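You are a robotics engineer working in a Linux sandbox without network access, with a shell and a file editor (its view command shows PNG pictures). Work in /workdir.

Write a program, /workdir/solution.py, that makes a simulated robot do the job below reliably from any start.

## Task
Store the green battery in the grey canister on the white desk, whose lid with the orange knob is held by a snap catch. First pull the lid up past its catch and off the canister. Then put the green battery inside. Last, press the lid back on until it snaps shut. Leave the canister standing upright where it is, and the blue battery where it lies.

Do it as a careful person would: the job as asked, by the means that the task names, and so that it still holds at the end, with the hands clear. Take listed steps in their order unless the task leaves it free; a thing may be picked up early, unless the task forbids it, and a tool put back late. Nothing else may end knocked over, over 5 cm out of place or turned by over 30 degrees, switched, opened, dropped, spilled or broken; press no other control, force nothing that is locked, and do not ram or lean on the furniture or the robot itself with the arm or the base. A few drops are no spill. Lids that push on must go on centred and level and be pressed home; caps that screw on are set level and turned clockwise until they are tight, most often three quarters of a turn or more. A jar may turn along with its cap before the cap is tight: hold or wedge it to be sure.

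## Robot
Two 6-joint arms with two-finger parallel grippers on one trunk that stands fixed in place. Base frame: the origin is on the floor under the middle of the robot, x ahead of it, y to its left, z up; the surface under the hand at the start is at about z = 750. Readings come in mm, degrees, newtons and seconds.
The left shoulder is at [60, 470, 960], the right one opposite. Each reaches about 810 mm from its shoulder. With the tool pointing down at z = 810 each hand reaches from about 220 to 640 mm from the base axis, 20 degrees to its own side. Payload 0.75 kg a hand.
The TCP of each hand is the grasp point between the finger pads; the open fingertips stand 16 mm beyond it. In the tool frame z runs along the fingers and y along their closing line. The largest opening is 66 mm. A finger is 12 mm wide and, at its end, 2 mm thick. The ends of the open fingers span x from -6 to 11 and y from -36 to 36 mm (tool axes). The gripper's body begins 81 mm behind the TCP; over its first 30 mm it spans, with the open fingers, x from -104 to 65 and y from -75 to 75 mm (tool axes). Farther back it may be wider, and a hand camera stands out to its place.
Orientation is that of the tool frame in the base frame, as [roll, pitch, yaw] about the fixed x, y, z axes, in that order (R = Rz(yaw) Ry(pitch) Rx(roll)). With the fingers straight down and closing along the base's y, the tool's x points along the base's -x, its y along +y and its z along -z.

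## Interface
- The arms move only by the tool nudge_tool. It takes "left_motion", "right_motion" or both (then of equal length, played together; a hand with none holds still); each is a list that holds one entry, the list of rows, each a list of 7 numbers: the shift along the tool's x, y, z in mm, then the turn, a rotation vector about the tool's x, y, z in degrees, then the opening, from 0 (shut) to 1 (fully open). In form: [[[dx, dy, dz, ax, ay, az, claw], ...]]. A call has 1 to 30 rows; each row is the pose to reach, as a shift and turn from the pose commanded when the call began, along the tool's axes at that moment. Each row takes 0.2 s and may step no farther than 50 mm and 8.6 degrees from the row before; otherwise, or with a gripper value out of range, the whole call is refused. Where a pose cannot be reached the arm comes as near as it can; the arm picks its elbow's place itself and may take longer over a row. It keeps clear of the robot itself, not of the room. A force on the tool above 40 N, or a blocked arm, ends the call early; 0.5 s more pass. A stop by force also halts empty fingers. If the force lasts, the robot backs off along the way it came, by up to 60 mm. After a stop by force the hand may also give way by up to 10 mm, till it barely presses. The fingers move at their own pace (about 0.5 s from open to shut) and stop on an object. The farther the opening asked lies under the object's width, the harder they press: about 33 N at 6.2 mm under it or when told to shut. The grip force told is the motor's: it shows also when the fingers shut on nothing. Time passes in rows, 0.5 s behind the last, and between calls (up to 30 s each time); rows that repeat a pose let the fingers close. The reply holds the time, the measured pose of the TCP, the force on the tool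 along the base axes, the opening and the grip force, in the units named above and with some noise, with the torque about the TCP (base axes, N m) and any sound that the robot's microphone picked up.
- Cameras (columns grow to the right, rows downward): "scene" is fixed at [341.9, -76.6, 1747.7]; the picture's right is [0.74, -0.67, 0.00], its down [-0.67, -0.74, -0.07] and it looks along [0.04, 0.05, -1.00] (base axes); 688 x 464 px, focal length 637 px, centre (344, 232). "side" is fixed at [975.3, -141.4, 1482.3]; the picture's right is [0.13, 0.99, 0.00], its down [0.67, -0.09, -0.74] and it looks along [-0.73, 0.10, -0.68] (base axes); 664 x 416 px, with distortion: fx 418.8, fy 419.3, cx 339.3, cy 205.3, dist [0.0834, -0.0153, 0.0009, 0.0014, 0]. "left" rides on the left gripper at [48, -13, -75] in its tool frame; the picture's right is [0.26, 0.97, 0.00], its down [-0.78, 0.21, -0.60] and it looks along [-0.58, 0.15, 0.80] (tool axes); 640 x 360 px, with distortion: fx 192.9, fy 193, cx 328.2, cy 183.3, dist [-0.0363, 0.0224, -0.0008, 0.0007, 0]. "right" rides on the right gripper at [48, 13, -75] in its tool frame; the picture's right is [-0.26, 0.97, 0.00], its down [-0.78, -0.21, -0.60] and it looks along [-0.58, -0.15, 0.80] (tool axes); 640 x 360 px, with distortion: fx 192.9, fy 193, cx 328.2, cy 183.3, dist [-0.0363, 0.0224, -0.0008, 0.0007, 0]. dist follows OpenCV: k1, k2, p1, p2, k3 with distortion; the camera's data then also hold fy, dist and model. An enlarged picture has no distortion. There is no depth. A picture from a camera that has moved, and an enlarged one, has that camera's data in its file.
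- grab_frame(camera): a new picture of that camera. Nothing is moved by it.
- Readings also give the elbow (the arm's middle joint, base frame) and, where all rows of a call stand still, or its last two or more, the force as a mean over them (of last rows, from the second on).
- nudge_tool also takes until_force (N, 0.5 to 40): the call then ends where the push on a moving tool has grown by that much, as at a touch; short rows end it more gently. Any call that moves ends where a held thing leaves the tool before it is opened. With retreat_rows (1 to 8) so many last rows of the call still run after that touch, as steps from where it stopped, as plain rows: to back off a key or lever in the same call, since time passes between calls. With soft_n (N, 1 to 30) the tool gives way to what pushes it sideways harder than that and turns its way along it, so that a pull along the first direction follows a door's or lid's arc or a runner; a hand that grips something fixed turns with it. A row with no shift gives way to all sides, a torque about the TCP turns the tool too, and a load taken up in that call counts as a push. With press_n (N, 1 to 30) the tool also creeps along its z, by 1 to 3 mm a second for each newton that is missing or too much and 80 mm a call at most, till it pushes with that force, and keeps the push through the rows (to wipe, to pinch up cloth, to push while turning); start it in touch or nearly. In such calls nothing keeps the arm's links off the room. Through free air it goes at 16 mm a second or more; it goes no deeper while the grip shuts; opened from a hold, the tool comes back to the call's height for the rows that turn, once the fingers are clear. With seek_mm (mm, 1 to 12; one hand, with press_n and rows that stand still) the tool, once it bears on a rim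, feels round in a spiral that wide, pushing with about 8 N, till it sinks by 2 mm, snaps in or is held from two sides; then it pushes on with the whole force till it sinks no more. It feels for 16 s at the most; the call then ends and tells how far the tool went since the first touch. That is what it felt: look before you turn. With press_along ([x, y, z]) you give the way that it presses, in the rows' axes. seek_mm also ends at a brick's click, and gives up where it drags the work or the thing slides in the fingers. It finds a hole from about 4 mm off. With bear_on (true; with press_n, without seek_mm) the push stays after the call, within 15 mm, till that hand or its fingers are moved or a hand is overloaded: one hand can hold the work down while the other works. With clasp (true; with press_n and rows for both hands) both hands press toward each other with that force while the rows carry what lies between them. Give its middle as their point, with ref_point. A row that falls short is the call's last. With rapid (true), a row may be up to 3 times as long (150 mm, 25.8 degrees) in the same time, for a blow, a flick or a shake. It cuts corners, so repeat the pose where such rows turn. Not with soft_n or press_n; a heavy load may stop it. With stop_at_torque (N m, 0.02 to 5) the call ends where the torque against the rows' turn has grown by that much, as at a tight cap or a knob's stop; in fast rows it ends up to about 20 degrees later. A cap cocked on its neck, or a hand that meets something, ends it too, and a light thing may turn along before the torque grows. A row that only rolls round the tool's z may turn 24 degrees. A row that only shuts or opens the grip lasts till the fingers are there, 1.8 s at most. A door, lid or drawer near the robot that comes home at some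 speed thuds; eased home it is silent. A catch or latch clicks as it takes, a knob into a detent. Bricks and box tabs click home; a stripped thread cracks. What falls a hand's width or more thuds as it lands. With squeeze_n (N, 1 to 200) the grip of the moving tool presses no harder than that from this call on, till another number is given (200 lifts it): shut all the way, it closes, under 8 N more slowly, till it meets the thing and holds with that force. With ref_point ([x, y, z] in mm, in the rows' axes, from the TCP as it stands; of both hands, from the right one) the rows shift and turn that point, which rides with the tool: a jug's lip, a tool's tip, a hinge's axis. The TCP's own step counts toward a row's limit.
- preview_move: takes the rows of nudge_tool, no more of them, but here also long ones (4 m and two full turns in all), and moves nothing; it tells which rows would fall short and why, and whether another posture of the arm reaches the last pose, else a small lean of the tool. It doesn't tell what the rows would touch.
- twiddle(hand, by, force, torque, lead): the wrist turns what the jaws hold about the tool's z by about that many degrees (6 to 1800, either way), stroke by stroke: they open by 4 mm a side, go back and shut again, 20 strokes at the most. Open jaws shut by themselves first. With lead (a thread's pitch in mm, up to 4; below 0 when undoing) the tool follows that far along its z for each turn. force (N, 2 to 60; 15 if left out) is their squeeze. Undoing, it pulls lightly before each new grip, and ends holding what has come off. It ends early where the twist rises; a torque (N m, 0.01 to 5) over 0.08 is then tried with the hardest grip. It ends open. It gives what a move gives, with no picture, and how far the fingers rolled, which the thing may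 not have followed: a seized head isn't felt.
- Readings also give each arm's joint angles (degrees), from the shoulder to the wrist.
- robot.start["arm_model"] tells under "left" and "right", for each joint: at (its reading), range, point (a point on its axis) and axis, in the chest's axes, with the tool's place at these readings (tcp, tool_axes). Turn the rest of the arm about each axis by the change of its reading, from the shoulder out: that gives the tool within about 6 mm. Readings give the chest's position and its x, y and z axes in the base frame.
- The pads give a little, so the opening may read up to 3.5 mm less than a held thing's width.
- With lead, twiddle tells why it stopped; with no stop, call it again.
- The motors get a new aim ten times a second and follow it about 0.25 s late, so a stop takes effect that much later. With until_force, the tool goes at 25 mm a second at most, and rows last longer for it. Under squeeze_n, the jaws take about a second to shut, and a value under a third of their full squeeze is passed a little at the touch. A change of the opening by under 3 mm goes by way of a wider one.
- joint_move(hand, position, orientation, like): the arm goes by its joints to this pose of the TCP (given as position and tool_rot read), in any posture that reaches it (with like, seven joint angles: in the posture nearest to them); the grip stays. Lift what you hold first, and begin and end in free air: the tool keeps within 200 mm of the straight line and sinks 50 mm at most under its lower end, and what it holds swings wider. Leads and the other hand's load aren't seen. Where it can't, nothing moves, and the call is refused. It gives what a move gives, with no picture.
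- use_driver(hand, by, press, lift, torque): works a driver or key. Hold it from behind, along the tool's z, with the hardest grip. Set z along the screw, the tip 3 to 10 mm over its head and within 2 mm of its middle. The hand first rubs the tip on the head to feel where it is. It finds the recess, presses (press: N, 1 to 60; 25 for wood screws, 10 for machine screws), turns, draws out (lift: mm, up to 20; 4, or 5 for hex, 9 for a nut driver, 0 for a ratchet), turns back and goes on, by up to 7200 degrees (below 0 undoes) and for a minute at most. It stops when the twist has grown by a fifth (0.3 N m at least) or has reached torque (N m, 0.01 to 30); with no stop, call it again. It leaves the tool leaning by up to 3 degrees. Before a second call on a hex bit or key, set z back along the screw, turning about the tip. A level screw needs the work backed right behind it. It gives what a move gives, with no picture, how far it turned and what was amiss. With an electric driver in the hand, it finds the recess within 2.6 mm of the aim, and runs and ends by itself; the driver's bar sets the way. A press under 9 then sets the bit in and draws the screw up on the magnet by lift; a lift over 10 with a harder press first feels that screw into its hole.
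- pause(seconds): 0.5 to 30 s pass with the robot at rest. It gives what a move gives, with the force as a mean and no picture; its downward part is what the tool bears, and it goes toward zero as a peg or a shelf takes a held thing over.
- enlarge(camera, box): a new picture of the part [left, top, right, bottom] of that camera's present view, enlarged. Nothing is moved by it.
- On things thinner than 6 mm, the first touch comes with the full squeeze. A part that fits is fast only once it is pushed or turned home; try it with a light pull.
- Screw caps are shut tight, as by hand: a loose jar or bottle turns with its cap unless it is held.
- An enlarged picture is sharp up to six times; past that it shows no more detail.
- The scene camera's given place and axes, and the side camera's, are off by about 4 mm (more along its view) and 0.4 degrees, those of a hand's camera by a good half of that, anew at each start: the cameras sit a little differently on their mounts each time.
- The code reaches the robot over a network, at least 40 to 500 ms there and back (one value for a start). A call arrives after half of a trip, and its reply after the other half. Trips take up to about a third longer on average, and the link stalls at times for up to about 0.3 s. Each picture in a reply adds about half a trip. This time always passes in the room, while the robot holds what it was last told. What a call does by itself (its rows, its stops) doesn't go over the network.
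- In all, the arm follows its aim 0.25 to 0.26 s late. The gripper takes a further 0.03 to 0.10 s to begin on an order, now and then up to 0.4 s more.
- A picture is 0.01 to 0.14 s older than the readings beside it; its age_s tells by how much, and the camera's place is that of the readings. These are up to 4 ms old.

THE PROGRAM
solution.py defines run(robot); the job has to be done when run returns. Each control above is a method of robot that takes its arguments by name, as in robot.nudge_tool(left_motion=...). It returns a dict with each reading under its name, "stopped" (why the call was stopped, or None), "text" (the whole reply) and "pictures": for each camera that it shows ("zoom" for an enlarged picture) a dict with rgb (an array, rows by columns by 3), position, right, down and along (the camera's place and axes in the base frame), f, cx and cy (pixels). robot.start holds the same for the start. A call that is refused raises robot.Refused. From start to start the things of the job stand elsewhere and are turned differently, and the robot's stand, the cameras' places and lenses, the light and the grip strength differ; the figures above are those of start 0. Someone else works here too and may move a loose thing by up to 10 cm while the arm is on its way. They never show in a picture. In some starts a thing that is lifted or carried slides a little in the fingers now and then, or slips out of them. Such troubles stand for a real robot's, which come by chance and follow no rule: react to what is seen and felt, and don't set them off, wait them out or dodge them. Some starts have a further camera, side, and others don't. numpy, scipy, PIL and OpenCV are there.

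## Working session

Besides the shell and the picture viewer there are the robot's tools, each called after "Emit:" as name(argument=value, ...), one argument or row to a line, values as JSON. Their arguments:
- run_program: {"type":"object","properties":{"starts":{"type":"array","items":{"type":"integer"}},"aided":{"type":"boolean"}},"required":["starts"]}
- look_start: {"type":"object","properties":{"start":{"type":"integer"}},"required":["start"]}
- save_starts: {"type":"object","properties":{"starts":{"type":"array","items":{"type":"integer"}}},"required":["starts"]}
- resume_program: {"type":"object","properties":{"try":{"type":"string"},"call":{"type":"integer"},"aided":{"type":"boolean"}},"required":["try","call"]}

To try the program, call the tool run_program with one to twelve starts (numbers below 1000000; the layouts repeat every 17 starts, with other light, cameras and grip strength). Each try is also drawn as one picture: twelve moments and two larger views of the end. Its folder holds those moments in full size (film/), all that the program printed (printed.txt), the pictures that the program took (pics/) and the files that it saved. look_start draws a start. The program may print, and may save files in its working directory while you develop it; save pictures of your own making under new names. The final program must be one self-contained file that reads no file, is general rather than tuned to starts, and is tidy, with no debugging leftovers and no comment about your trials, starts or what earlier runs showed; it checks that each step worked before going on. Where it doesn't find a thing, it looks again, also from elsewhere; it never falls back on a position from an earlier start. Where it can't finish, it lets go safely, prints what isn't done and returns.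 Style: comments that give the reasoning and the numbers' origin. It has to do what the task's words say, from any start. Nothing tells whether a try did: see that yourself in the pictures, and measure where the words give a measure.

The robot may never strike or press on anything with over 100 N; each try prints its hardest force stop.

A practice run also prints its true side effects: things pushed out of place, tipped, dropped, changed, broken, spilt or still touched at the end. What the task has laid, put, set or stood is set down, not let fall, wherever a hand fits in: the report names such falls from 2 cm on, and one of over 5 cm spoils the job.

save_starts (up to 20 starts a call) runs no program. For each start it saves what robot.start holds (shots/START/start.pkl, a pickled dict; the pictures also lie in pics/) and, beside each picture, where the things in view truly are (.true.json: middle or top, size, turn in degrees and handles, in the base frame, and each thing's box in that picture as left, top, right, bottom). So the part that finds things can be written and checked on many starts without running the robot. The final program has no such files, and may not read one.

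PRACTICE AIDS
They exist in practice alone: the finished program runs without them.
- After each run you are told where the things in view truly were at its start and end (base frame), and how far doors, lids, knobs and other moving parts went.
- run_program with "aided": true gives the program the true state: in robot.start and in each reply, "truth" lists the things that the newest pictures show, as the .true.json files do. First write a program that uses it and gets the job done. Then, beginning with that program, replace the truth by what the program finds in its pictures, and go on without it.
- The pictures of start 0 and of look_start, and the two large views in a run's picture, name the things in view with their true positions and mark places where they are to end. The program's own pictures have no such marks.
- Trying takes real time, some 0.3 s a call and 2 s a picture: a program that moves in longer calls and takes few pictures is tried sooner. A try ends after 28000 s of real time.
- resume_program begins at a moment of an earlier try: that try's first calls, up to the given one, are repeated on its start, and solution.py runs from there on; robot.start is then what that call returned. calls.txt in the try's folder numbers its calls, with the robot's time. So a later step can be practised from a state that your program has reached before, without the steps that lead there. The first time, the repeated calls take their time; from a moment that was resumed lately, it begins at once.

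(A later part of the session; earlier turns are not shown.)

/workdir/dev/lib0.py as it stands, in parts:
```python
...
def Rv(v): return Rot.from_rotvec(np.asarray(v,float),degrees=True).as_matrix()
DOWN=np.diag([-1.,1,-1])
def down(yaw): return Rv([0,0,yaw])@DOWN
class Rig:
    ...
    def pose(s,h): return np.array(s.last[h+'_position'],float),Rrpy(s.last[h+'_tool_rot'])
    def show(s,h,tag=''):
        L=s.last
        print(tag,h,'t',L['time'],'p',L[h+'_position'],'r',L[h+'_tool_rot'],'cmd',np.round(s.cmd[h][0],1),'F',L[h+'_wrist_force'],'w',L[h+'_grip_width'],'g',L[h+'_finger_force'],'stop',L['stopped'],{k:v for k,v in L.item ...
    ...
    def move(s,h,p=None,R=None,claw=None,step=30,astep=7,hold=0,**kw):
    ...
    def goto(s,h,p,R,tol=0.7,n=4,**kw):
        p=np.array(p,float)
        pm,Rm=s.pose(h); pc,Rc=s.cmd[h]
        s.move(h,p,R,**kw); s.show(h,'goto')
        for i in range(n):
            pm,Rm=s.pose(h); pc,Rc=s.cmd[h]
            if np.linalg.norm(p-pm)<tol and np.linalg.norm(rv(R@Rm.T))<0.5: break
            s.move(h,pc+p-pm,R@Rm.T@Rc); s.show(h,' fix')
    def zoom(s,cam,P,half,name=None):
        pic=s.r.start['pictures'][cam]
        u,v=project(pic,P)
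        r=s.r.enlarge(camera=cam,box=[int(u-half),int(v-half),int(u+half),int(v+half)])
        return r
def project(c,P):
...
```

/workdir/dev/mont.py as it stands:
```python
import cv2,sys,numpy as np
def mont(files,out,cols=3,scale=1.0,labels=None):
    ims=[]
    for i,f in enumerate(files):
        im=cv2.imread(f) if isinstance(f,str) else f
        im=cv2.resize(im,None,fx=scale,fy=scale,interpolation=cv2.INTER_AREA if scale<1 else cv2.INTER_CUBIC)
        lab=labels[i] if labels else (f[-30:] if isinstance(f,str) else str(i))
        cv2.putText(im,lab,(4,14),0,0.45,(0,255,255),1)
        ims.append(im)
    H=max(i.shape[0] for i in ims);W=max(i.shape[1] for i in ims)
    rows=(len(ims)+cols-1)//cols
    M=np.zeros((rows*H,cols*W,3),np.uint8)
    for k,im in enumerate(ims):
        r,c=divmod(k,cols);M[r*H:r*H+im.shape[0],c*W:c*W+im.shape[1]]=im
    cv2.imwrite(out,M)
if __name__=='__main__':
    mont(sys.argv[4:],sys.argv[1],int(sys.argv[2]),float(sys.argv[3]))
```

Emit:
run_program(
  starts=[8],
  aided=true,
)

```text
start 8: the program ran to its end; ended at 26 s after 41 calls; force stops 0; side effects: canister/cap is still touched; picture: runs/003_start8/film.png
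truly, at the start (base frame, mm): canister middle [294.0, -86.0, 817.0], turned -98.0 degrees; aa battery middle [488.0, -18.0, 757.0], turned -169.0 degrees; lid middle [294.0, -86.0, 893.0], turned -98.0 degrees; aa battery middle [268.0, -235.0, 757.0], turned -45.0 degrees
truly, at the end (base frame, mm): canister middle [287.0, -86.0, 817.0], turned -97.0 degrees; aa battery middle [488.0, -18.0, 757.0], turned -169.0 degrees; lid middle [287.0, -86.0, 913.0], turned -97.0 degrees; aa battery middle [268.0, -235.0, 757.0], turned -45.0 degrees
4.6] w 18.7 g 21.7 stop None {}
dict_keys(['stopped', 'text', 'taken', 'truth', 'pictures'])
    T canister [291.0, -83.0, 818.0] -97.0 1 [750.0, 886.0]
    T aa battery [488.0, -18.0, 757.0] -169.0 0 [750.0, 764.0]
    T lid [290.0, -82.0, 893.0] -97.0 1 [871.0, 916.0]
    T aa battery [268.0, -235.0, 757.0] -45.0 0 [750.0, 764.0]
pull right t 15.5 p [295.2, -87.9, 914.9] r [-179.9, -0.2, -122.5] cmd [294.8 -87.5 912. ] F [-5.2, -10.4, -1.8] w 18.7 g 22.2 stop None {}
[('canister', [289.0, -84.0, 818.0], 0), ('lid', [288.0, -83.0, 893.0], 0)]
pull right t 16.6 p [294.5, -88.8, 916.5] r [-179.9, -0.8, -122.5] cmd [294.8 -87.5 916. ] F [-8.0, -13.0, -3.5] w 18.7 g 21.7 stop None {'heard': 'pop'}
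[('canister', [288.0, -85.0, 817.0], 0), ('lid', [288.0, -85.0, 895.0], 1)]
pull right t 17.8 p [294.6, -88.7, 917.9] r [-179.9, -1.0, -122.4] cmd [294.8 -87.5 920. ] F [-4.5, -7.2, -3.8] w 18.7 g 21.9 stop None {}
[('canister', [288.0, -85.0, 817.0], 0), ('lid', [288.0, -85.0, 896.0], 1)]
pull right t 19.0 p [294.1, -89.9, 918.6] r [-179.9, -1.4, -122.3] cmd [294.8 -87.5 924. ] F [-4.0, -6.9, -5.3] w 18.7 g 21.7 stop None {}
[('canister', [287.0, -86.0, 817.0], 0), ('lid', [287.0, -86.0, 897.0], 1)]
pull right t 20.2 p [294.4, -89.4, 921.9] r [-179.9, -1.5, -122.3] cmd [294.8 -87.5 928. ] F [-5.1, -8.3, -5.6] w 18.7 g 22.4 stop None {}
[('canister', [287.0, -86.0, 817.0], 0), ('lid', [287.0, -86.0, 900.0], 1)]
pull right t 21.3 p [294.2, -89.8, 923.8] r [-179.9, -1.9, -122.4] cmd [294.8 -87.5 932. ] F [-3.4, -6.8, -7.6] w 18.7 g 22.4 stop None {}
[('canister', [287.0, -86.0, 817.0], 0), ('lid', [287.0, -86.0, 902.0], 2)]
pull right t 22.4 p [294.4, -89.1, 927.0] r [-179.9, -1.9, -122.4] cmd [294.8 -87.5 936. ] F [-3.6, -6.0, -6.2] w 18.7 g 21.6 stop None {}
[('canister', [287.0, -86.0, 817.0], 0), ('lid', [287.0, -85.0, 905.0], 2)]
pull right t 23.6 p [294.6, -89.0, 929.6] r [-179.9, -2.1, -122.4] cmd [294.8 -87.5 940. ] F [-2.4, -3.9, -7.5] w 18.7 g 21.8 stop None {}
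[('canister', [287.0, -86.0, 817.0], 0), ('lid', [288.0, -85.0, 908.0], 2)]
pull right t 24.7 p [294.4, -89.5, 931.6] r [-179.9, -2.4, -122.4] cmd [294.8 -87.5 944. ] F [-2.0, -2.3, -8.6] w 18.7 g 22.3 stop None {}
[('canister', [287.0, -86.0, 817.0], 0), ('lid', [287.0, -86.0, 910.0], 2)]
pull right t 25.8 p [294.2, -89.7, 934.1] r [-179.9, -2.6, -122.4] cmd [294.8 -87.5 948. ] F [-0.3, -0.6, -8.9] w 18.7 g 22.4 stop None {}
[('canister', [287.0, -86.0, 817.0], 0), ('lid', [287.0, -86.0, 912.0], 2)]
```

```bash
cd /workdir && d=$(ls -d runs/* | tail -1); cut -c1-300 $d/printed.txt; ls $d/pics | grep png | tr '\n' ' '
```

```text
goto left t 2.0 p [300.8, 247.6, 1067.8] r [179.7, -0.8, -179.9] cmd [ 300.  250. 1070.] F [10.5, -10.3, 6.7] w 65.9 g 0.0 stop None {}
goto right t 4.4 p [292.1, -89.1, 1002.2] r [-179.7, -0.3, -122.6] cmd [ 294.  -86. 1000.] F [-7.0, -14.2, -4.2] w 65.9 g 0.0 stop None {}
 fix right t 5.2 p [293.3, -86.1, 999.6] r [-179.7, 0.1, -121.7] cmd [295.9 -82.9 997.8] F [-8.9, -13.3, -3.5] w 65.9 g 0.1 stop None {}
 fix right t 6.0 p [294.1, -84.5, 1000.4] r [179.7, 0.3, -121.7] cmd [296.6 -82.8 998.2] F [-9.5, -14.1, -3.9] w 65.9 g 0.0 stop None {}
goto right t 7.1 p [294.2, -86.1, 952.1] r [-179.8, 0.7, -122.2] cmd [294. -86. 945.] F [1.5, 1.0, 5.9] w 65.9 g 0.0 stop None {}
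 fix right t 7.9 p [293.8, -86.1, 943.0] r [-179.8, -0.1, -121.7] cmd [293.8 -85.9 937.9] F [-3.2, -3.0, 2.3] w 65.9 g 0.1 stop None {}
 fix right t 8.7 p [293.6, -86.0, 942.6] r [179.9, -0.2, -121.9] cmd [294.  -85.8 939.9] F [-6.0, -6.6, -1.4] w 65.9 g 0.1 stop None {}
goto right t 9.8 p [294.1, -85.1, 923.1] r [180.0, 0.5, -121.9] cmd [294. -86. 915.] F [1.2, 0.8, 5.6] w 65.9 g 0.1 stop None {}
 fix right t 10.6 p [293.5, -85.7, 914.5] r [-179.9, 0.2, -121.9] cmd [293.9 -86.9 906.9] F [1.9, 1.7, 8.2] w 65.9 g 0.0 stop None {}
 fix right t 11.3 p [293.6, -85.7, 914.4] r [-179.9, 0.2, -121.9] cmd [294.4 -87.2 907.4] F [0.3, 1.6, 7.8] w 65.9 g 0.1 stop None {}
 fix right t 12.1 p [293.7, -85.7, 914.4] r [-179.9, 0.2, -122.0] cmd [294.8 -87.5 908. ] F [-4.9, -6.2, 3.9] w 65.9 g 0.0 stop None {}
closed right t 14.2 p [296.7, -86.7, 915.2] r [-179.7, 0.3, -122.5] cmd [294.8 -87.5 908. ] F [-2.8, -5.4, 4.6] w 18.7 g 21.7 stop None {}
dict_keys(['stopped', 'text', 'taken', 'truth', 'pictures'])
    T canister [291.0, -83.0, 818.0] -97.0 1 [750.0, 886.0]
    T aa battery [488.0, -18.0, 757.0] -169.0 0 [750.0, 764.0]
    T lid [290.0, -82.0, 893.0] -97.0 1 [871.0, 916.0]
    T aa battery [268.0, -235.0, 757.0] -45.0 0 [750.0, 764.0]
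pull right t 15.5 p [295.2, -87.9, 914.9] r [-179.9, -0.2, -122.5] cmd [294.8 -87.5 912. ] F [-5.2, -10.4, -1.8] w 18.7 g 22.2 stop None {}
[('canister', [289.0, -84.0, 818.0], 0), ('lid', [288.0, -83.0, 893.0], 0)]
pull right t 16.6 p [294.5, -88.8, 916.5] r [-179.9, -0.8, -122.5] cmd [294.8 -87.5 916. ] F [-8.0, -13.0, -3.5] w 18.7 g 21.7 stop None {'heard': 'pop'}
[('canister', [288.0, -85.0, 817.0], 0), ('lid', [288.0, -85.0, 895.0], 1)]
pull right t 17.8 p [294.6, -88.7, 917.9] r [-179.9, -1.0, -122.4] cmd [294.8 -87.5 920. ] F [-4.5, -7.2, -3.8] w 18.7 g 21.9 stop None {}
[('canister', [288.0, -85.0, 817.0], 0), ('lid', [288.0, -85.0, 896.0], 1)]
pull right t 19.0 p [294.1, -89.9, 918.6] r [-179.9, -1.4, -122.3] cmd [294.8 -87.5 924. ] F [-4.0, -6.9, -5.3] w 18.7 g 21.7 stop None {}
[('canister', [287.0, -86.0, 817.0], 0), ('lid', [287.0, -86.0, 897.0], 1)]
pull right t 20.2 p [294.4, -89.4, 921.9] r [-179.9, -1.5, -122.3] cmd [294.8 -87.5 928. ] F [-5.1, -8.3, -5.6] w 18.7 g 22.4 stop None {}
[('canister', [287.0, -86.0, 817.0], 0), ('lid', [287.0, -86.0, 900.0], 1)]
pull right t 21.3 p [294.2, -89.8, 923.8] r [-179.9, -1.9, -122.4] cmd [294.8 -87.5 932. ] F [-3.4, -6.8, -7.6] w 18.7 g 22.4 stop None {}
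[('canister', [287.0, -86.0, 817.0], 0), ('lid', [287.0, -86.0, 902.0], 2)]
pull right t 22.4 p [294.4, -89.1, 927.0] r [-179.9, -1.9, -122.4] cmd [294.8 -87.5 936. ] F [-3.6, -6.0, -6.2] w 18.7 g 21.6 stop None {}
[('canister', [287.0, -86.0, 817.0], 0), ('lid', [287.0, -85.0, 905.0], 2)]
pull right t 23.6 p [294.6, -89.0, 929.6] r [-179.9, -2.1, -122.4] cmd [294.8 -87.5 940. ] F [-2.4, -3.9, -7.5] w 18.7 g 21.8 stop None {}
[('canister', [287.0, -86.0, 817.0], 0), ('lid', [288.0, -85.0, 908.0], 2)]
pull right t 24.7 p [294.4, -89.5, 931.6] r [-179.9, -2.4, -122.4] cmd [294.8 -87.5 944. ] F [-2.0, -2.3, -8.6] w 18.7 g 22.3 stop None {}
[('canister', [287.0, -86.0, 817.0], 0), ('lid', [287.0, -86.0, 910.0], 2)]
pull right t 25.8 p [294.2, -89.7, 934.1] r [-179.9, -2.6, -122.4] cmd [294.8 -87.5 948. ] F [-0.3, -0.6, -8.9] w 18.7 g 22.4 stop None {}
[('canister', [287.0, -86.0, 817.0], 0), ('lid', [287.0, -86.0, 912.0], 2)]
000_left.png 000_right.png 000_scene.png 000_side.png 006_right.png 010_right.png 011_zoom.png 017_right.png 018_zoom.png 020_right.png 021_zoom.png 023_side.png 026_side.png 028_side.png 030_side.png 032_side.png 035_side.png 037_side.png 039_side.png 041_side.png 043_side.png 044_zoom.png 045_right.png 
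```

```bash
cd /workdir && d=runs/003_start8/pics; python3 dev/mont.py view/a.png 3 1.0 $d/006_right.png $d/010_right.png $d/017_right.png $d/020_right.png $d/045_right.png $d/011_zoom.png $d/018_zoom.png $d/021_zoom.png $d/044_zoom.png
```

```text
(no output)
```

View /workdir/view/a.png

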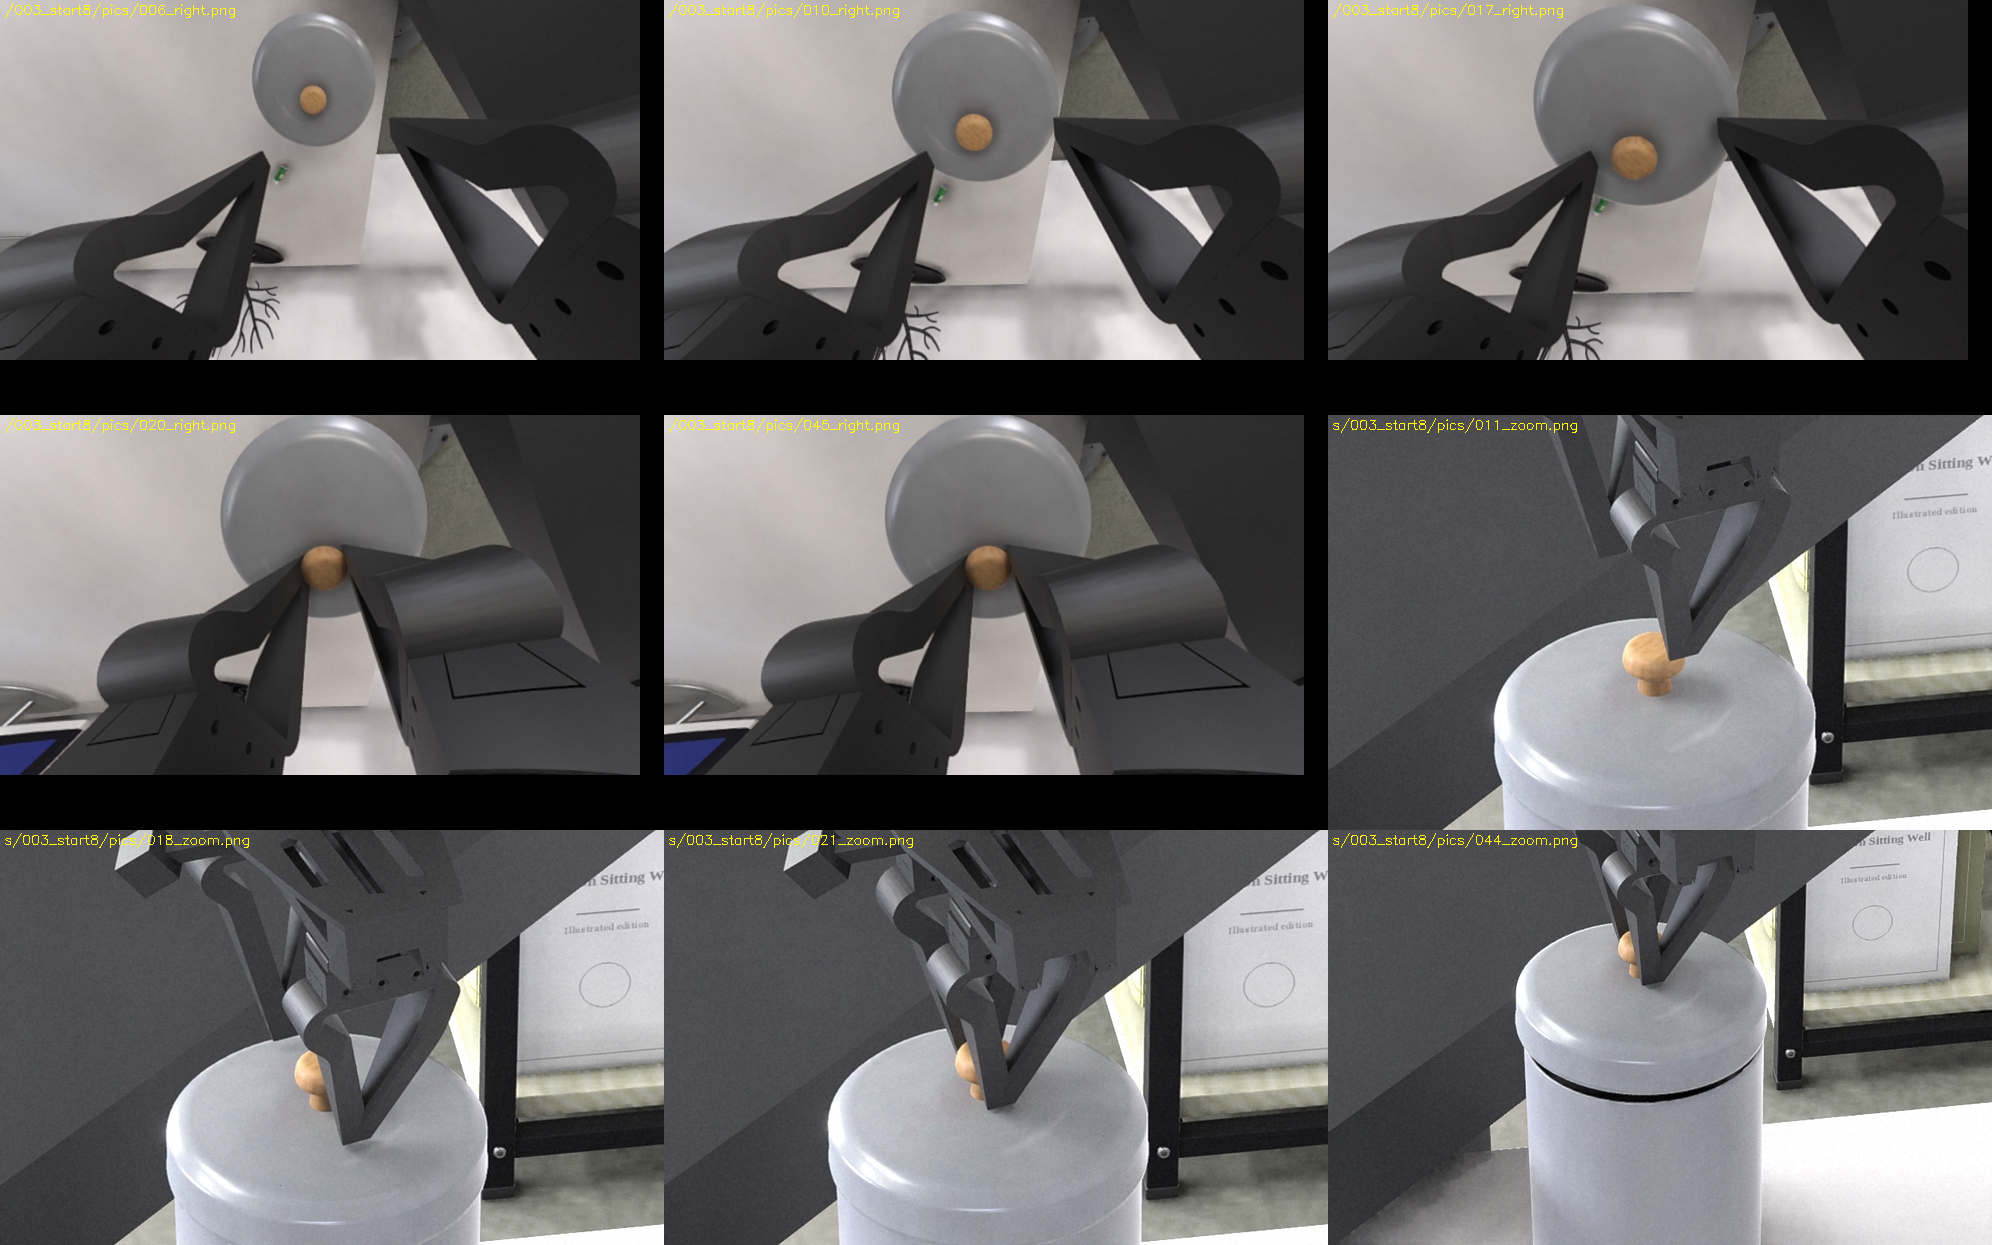

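```bash
cd /workdir && cat >> dev/lib0.py <<'E'
UP,FORE,TOOL,KINK=305.9,300.0,199.8,11.31
SH={'left':np.array([60,470,960.]),'right':np.array([60,-470,960.])}
def Ry(a): return Rv([0,a,0])
def Rz(a): return Rv([0,0,a])
def fk(h,q):
    # q: azimuth, shoulder, elbow, roll, pitch, roll  (right-arm sign convention for both)
    A=Rz(q[0]); E=SH[h]+A@Ry(q[1]+KINK)@[0,0,UP]; F=A@Ry(q[1]+q[2]); W=E+F@[0,0,FORE]
    R=F@Rz(q[3])@Ry(q[4])@Rz(q[5])
    return W+R@[0,0,TOOL],R
def ik(h,p,R):
    w=np.asarray(p)-R[:,2]*TOOL-SH[h]; d=np.linalg.norm(w)
    az=np.degrees(np.arctan2(w[1],w[0]))
    b=np.arccos(np.clip((d*d-UP*UP-FORE*FORE)/(2*UP*FORE),-1,1))
    s=np.degrees(np.arctan2(np.hypot(w[0],w[1]),w[2])-np.arctan2(FORE*np.sin(b),UP+FORE*np.cos(b)))-KINK
    e=np.degrees(b)+KINK
    M=(Rz(az)@Ry(s+e)).T@R
    return np.array([az,s,e,*np.degrees([np.arctan2(M[1,2],M[0,2]),np.arccos(np.clip(M[2,2],-1,1)),np.arctan2(M[2,1],-M[2,0])])])
def slim(r): return {k:v for k,v in r.items() if k not in('text',)}
E
cat > dev/e3.py <<'E'
def run(robot):
    g=Rig(robot)
    C=np.array([294,-86,0.])
    print(ik('right',*g.pose('right')),g.last['right_joint angles'],ik('left',*g.pose('left')),g.last['left_joint angles'])
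    g.goto('left',[300,250,1070],down(0),n=0)
    rng=np.random.default_rng(0)
    log=[]
    for base,pics in((C+[0,0,985],True),(np.array([480,-150,850.]),False)):
        R=down(58)
        g.move('right',[base[0],base[1],990],R)
        g.move('right',base,R)
        q0=ik('right',base,R)
        amp=np.array([1.5,1.5,2.5,4,5,5]); per=np.array([14,17,23,19,29,13.])
        for i in range(60):
            q=q0+amp*np.sin(2*np.pi*i/per)
            g.move('right',*fk('right',q),hold=1)
            e=dict(qc=q,qm=ik('right',*g.pose('right')),r=slim(g.last))
            if pics: e['pic']=robot.grab_frame(camera='right')['pictures']['right']
            if i%15==14:
                g.last=robot.pause(seconds=3); e['qm2']=ik('right',*g.pose('right')); e['r2']=slim(g.last)
            log.append(e)
    pickle.dump(log,open('log.pkl','wb'))
E
cat dev/lib0.py dev/e3.py > solution.py
```

```text
(no output)
```

Emit:
run_program(
  starts=[8],
  aided=true,
)

```text
start 8: the program ran to its end; ended at 165 s after 193 calls; force stops 0; side effects: none; picture: runs/004_start8/film.png
truly, at the start (base frame, mm): canister middle [294.0, -86.0, 817.0], turned -98.0 degrees; aa battery middle [488.0, -18.0, 757.0], turned -169.0 degrees; lid middle [294.0, -86.0, 893.0], turned -98.0 degrees; aa battery middle [268.0, -235.0, 757.0], turned -45.0 degrees
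truly, at the end (base frame, mm): canister middle [294.0, -86.0, 817.0], turned -98.0 degrees; aa battery middle [488.0, -18.0, 757.0], turned -169.0 degrees; lid middle [294.0, -86.0, 893.0], turned -98.0 degrees; aa battery middle [268.0, -235.0, 757.0], turned -45.0 degrees; jewellery tree middle [798.0, 69.0, 873.0], turned -69.0 degrees
[ 4.98873482e+01  5.86434018e+00  7.30014678e+01 -2.88810882e-02
  1.01633388e+02  4.98806004e+01] [49.9, 5.9, 0.0, 72.9, 0.0, 101.7, 49.9] [-6.14138826e+01  2.42853773e+01  5.38963850e+01 -6.57017168e-02
  1.02536478e+02 -6.14256475e+01] [61.4, 24.4, 0.0, 53.7, 0.1, 102.6, 61.4]
goto left t 2.0 p [301.1, 247.8, 1067.7] r [179.6, -0.8, -179.8] cmd [ 300.  250. 1070.] F [10.5, -10.1, 6.7] w 65.9 g 0.0 stop None {}
```

```bash
cd /workdir && d=$(ls -d runs/* | tail -1); ls $d; python3 -c "import matplotlib" ; df -h /workdir | tail -1
```

```text
calls.txt
film
film.png
log.pkl
pics
printed.txt
solution.py
/dev/vda        252G  1.5G   80G   2% /Traceback (most recent call last):
  File "<string>", line 1, in <module>
    import matplotlib
ModuleNotFoundError: No module named 'matplotlib'
```

```bash
cd /workdir && cat > dev/plot.py <<'E'
import cv2,numpy as np
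COL=[(255,0,0),(0,0,255),(0,150,0),(200,0,200),(0,150,200),(100,100,100),(200,150,0)]
def plot(series,title='',W=500,H=320,line=True):
    im=np.full((H,W,3),255,np.uint8)
    X=np.concatenate([np.asarray(s[0],float) for s in series]);Y=np.concatenate([np.asarray(s[1],float) for s in series])
    x0,x1,y0,y1=np.nanmin(X),np.nanmax(X),np.nanmin(Y),np.nanmax(Y)
    f=lambda x,y:(int(45+(x-x0)/(x1-x0+1e-9)*(W-60)),int(H-25-(y-y0)/(y1-y0+1e-9)*(H-50)))
    for t in np.linspace(0,1,5):
        y=y0+t*(y1-y0);x=x0+t*(x1-x0)
        cv2.line(im,f(x0,y),f(x1,y),(220,220,220));cv2.line(im,f(x,y0),f(x,y1),(220,220,220))
        cv2.putText(im,'%.2f'%y,(0,f(x0,y)[1]),0,0.35,(0,0,0));cv2.putText(im,'%.2f'%x,(f(x,y0)[0]-20,H-8),0,0.35,(0,0,0))
    for k,(x,y) in enumerate(series):
        P=[f(a,b) for a,b in zip(x,y) if np.isfinite(a+b)]
        for i,p in enumerate(P):
            cv2.circle(im,p,2,COL[k%7],-1)
            if i and line: cv2.line(im,P[i-1],p,COL[k%7],1,cv2.LINE_AA)
    cv2.putText(im,title,(150,14),0,0.5,(0,0,0));return im
E
cd dev && python3 -c "
import pickle,numpy as np
from plot import *;from mont import mont
L=pickle.load(open('../runs/004_start8/log.pkl','rb'))
qc=np.array([e['qc'] for e in L]);qm=np.array([e['qm'] for e in L])
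ims=[plot([(qc[a:a+60,j]-qc[a,j],qm[a:a+60,j]-qc[a:a+60,j]) for a in(0,60)],'j%d meas-cmd vs cmd'%j) for j in range(6)]
mont(ims,'../view/a.png',3)
for e in L:
    if 'qm2' in e: print(np.round(e['qm']-e['qc'],2),np.round(e['qm2']-e['qc'],2),e['r']['right_wrist_force'],e['r2']['right_wrist_force'])
"
```

```text
[-0.05  1.12  0.34 -0.16  0.51 -0.08] [ 0.03  1.09  0.11 -0.17  0.57 -0.01] [-0.4, -1.5, -5.5] [0.8, 0.2, -4.5]
[ 0.01  1.74 -0.47 -0.33 -0.01  0.13] [ 0.04  1.61 -0.36 -0.33  0.02  0.16] [9.7, 14.1, -2.4] [7.2, 10.4, -1.4]
[-0.07  1.39 -0.01 -0.32  0.09  0.42] [-0.    1.21  0.2  -0.32 -0.05  0.38] [10.9, 17.1, 2.8] [7.3, 11.2, 0.8]
[-0.03  0.77  0.19 -0.44 -0.11  0.29] [ 0.01  0.71  0.14 -0.44 -0.2   0.23] [-3.4, -5.6, -6.6] [-1.3, -3.1, -3.4]
[-0.24  1.87 -0.05  0.41  0.33 -0.21] [-0.22  1.81 -0.16  0.41  0.19 -0.18] [3.9, 2.1, -4.4] [4.6, 3.9, -4.5]
[-0.15  1.61 -0.09  0.52 -0.32 -0.41] [-0.13  1.47  0.06  0.52 -0.33 -0.38] [16.9, 13.4, -4.4] [14.2, 10.4, -5.2]
[-0.29  1.96 -0.52  0.28  0.54 -0.12] [-0.24  1.84 -0.47  0.31  0.52 -0.07] [17.9, 13.3, -3.6] [14.1, 11.0, -3.3]
[-0.28  1.08 -0.26  0.26  0.18 -0.05] [-0.27  1.06 -0.42  0.3   0.26 -0.15] [-7.3, -6.2, -6.1] [0.2, 0.1, -2.7]
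```

View /workdir/view/a.png

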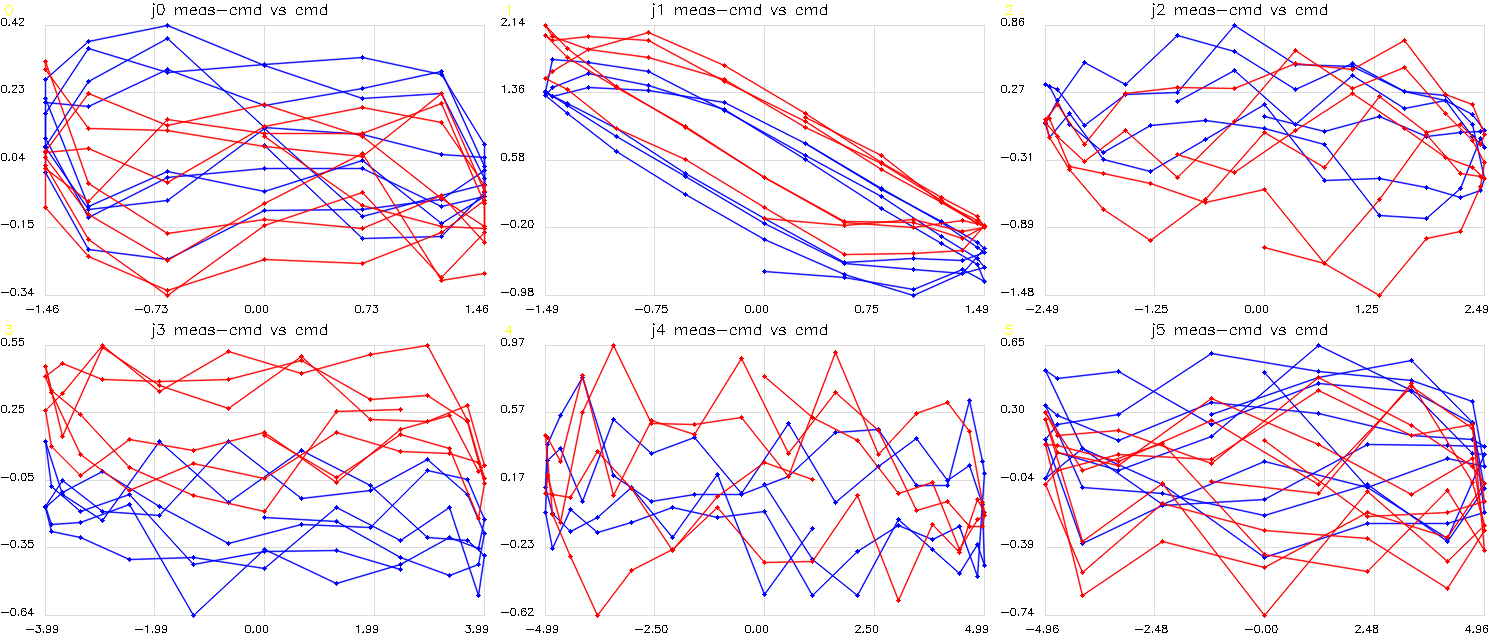

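```bash
cd /workdir && cat > dev/e4.py <<'E'
def run(robot):
    g=Rig(robot); S={}
    C=np.array([294,-86,0.])
    az=np.degrees(np.arctan2(C[1]-470,C[0]-60)); u=Rz(az)@[1,0,0]
    g.goto('right',[330,-300,1050],down(30),n=0)
    g.goto('left',C-u*200+[0,0,1000],down(az),n=0)
    g.goto('left',C-u*110+[0,0,905],Rz(az)@Ry(-72)@DOWN,n=0)
    print(g.last['left_joint angles'])
    def z(name,cam,box):
        r=robot.enlarge(camera=cam,box=box); S[name]=r['pictures']['zoom']; S[name]['truth']=r.get('truth')
    def f(name,cam):
        r=robot.grab_frame(camera=cam); S[name]=r['pictures'][cam]; S[name]['truth']=r.get('truth'); return S[name]
    c=f('l0','left'); uu,vv=project(c,C+[0,0,885])
    z('prof','left',[int(uu-80),int(vv-45),int(uu+80),int(vv+45)])
    z('prof2','left',[int(uu-200),0,int(uu+200),225])
    R=down(58)
    g.goto('right',C+[4,-3,990],R,n=0)
    still=[]
    for i in range(50):
        g.last=robot.pause(seconds=0.5); still.append([g.last['time'],*ik('right',*g.pose('right')),*g.pose('right')[0]])
    S['still']=np.array(still)
    g.goto('right',C+[4,-3,918],R,n=1)
    z('fingers','left',[int(uu-140),int(vv-20),int(uu+140),int(vv+140)])
    f('r0','right'); z('r0z','right',[160,0,480,220])
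    g.move('right',claw=0,hold=3); g.show('right','closed')
    z('fingers2','left',[int(uu-140),int(vv-20),int(uu+140),int(vv+140)])
    g.move('right',g.cmd['right'][0]+[0,0,70],step=3); g.show('right','pull')
    z('off','left',[int(uu-110),int(vv-35),int(uu+110),int(vv+90)])
    g.move('right',g.cmd['right'][0]+[70,-110,0],step=15); g.show('right','aside')
    z('open','left',[int(uu-80),int(vv-45),int(uu+80),int(vv+45)])
    f('r1','right')
    g.move('right',g.cmd['right'][0]+[40,-110,0],step=15); g.show('right','aside')
    S['sc']=g.zoom('scene',C+[0,0,860],55)['pictures']['zoom']
    S['sd']=g.zoom('side',C+[0,0,830],50)['pictures']['zoom']
    g.goto('left',C-u*90+[0,0,960],Rz(az)@Ry(-35)@DOWN,n=0)
    f('l1','left')
    pickle.dump(S,open('log.pkl','wb'))
E
cat dev/lib0.py dev/e4.py > solution.py
```

```text
(no output)
```

Emit:
run_program(
  starts=[8],
  aided=true,
)

```text
start 8: the program ran to its end; ended at 81 s after 74 calls; force stops 0; side effects: canister/cap is still touched; picture: runs/005_start8/film.png
truly, at the start (base frame, mm): canister middle [294.0, -86.0, 817.0], turned -98.0 degrees; aa battery middle [488.0, -18.0, 757.0], turned -169.0 degrees; lid middle [294.0, -86.0, 893.0], turned -98.0 degrees; aa battery middle [268.0, -235.0, 757.0], turned -45.0 degrees
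truly, at the end (base frame, mm): canister middle [290.0, -88.0, 817.0], turned -98.0 degrees; aa battery middle [488.0, -18.0, 757.0], turned -169.0 degrees; lid middle [404.0, -308.0, 951.0], turned -98.0 degrees; aa battery middle [268.0, -235.0, 757.0], turned -45.0 degrees
goto right t 1.6 p [330.4, -297.6, 1047.8] r [180.0, -1.0, -150.2] cmd [ 330. -300. 1050.] F [10.8, 8.3, 5.2] w 65.9 g 0.0 stop None {}
goto left t 4.2 p [217.1, 96.1, 992.6] r [179.9, -1.0, 113.3] cmd [ 216.4   98.3 1000. ] F [8.8, -16.4, 2.3] w 65.9 g 0.0 stop None {}
goto left t 7.0 p [252.8, 14.2, 914.1] r [178.9, 72.8, 111.8] cmd [251.3  15.4 905. ] F [0.5, -3.6, 6.4] w 65.9 g 0.0 stop None {}
[67.1, 17.3, 0.0, 131.0, -0.1, -41.0, -0.3]
goto right t 9.6 p [299.4, -91.9, 991.4] r [179.9, 0.5, -122.6] cmd [298. -89. 990.] F [-9.0, -13.8, -4.7] w 65.9 g 0.0 stop None {}
goto right t 64.9 p [299.7, -88.2, 924.9] r [-180.0, 0.6, -122.1] cmd [298. -89. 918.] F [1.6, 1.4, 5.3] w 65.9 g 0.0 stop None {}
 fix right t 65.7 p [298.7, -89.9, 918.0] r [-180.0, 0.2, -122.1] cmd [296.3 -89.8 911.1] F [1.1, 1.8, 5.9] w 65.9 g 0.1 stop None {}
closed right t 67.9 p [298.8, -90.3, 917.1] r [-179.9, 0.2, -122.0] cmd [296.3 -89.8 911.1] F [1.8, 0.5, 7.1] w 19.9 g 22.2 stop None {}
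pull right t 73.4 p [297.8, -90.8, 964.6] r [-179.8, -2.4, -122.1] cmd [296.3 -89.8 981.1] F [0.3, 0.9, -9.1] w 19.9 g 22.4 stop None {'heard': 'pop'}
aside right t 75.9 p [368.0, -197.5, 973.8] r [179.6, -2.0, -121.9] cmd [ 366.3 -199.8  981.1] F [13.6, 11.6, 0.9] w 19.9 g 22.3 stop None {}
aside right t 78.4 p [407.0, -308.0, 974.0] r [179.1, -1.5, -121.9] cmd [ 406.3 -309.8  981.1] F [12.6, 6.7, 1.1] w 19.9 g 22.0 stop None {}
goto left t 80.5 p [259.9, 0.2, 962.5] r [179.7, 35.4, 112.7] cmd [259.1  -3.  960. ] F [-4.2, 11.6, -1.9] w 65.9 g 0.1 stop None {}
```

```bash
cd /workdir/dev && d=$(ls -d ../runs/* | tail -1); python3 -c "
import pickle,numpy as np
from plot import *;from mont import mont
S=pickle.load(open('$d/log.pkl','rb'))
st=S.pop('still')
ims=[v['rgb'][...,::-1].copy() for v in S.values()]
ims+=[plot([(st[:,0],st[:,j]-st[:,j].mean()) for j in range(1,7)],'joints'),plot([(st[:,0],st[:,j]-st[:,j].mean()) for j in range(7,10)],'xyz')]
mont(ims,'../view/a.png',3,1.0,list(S)+['',''])
"
```

```text
(no output)
```

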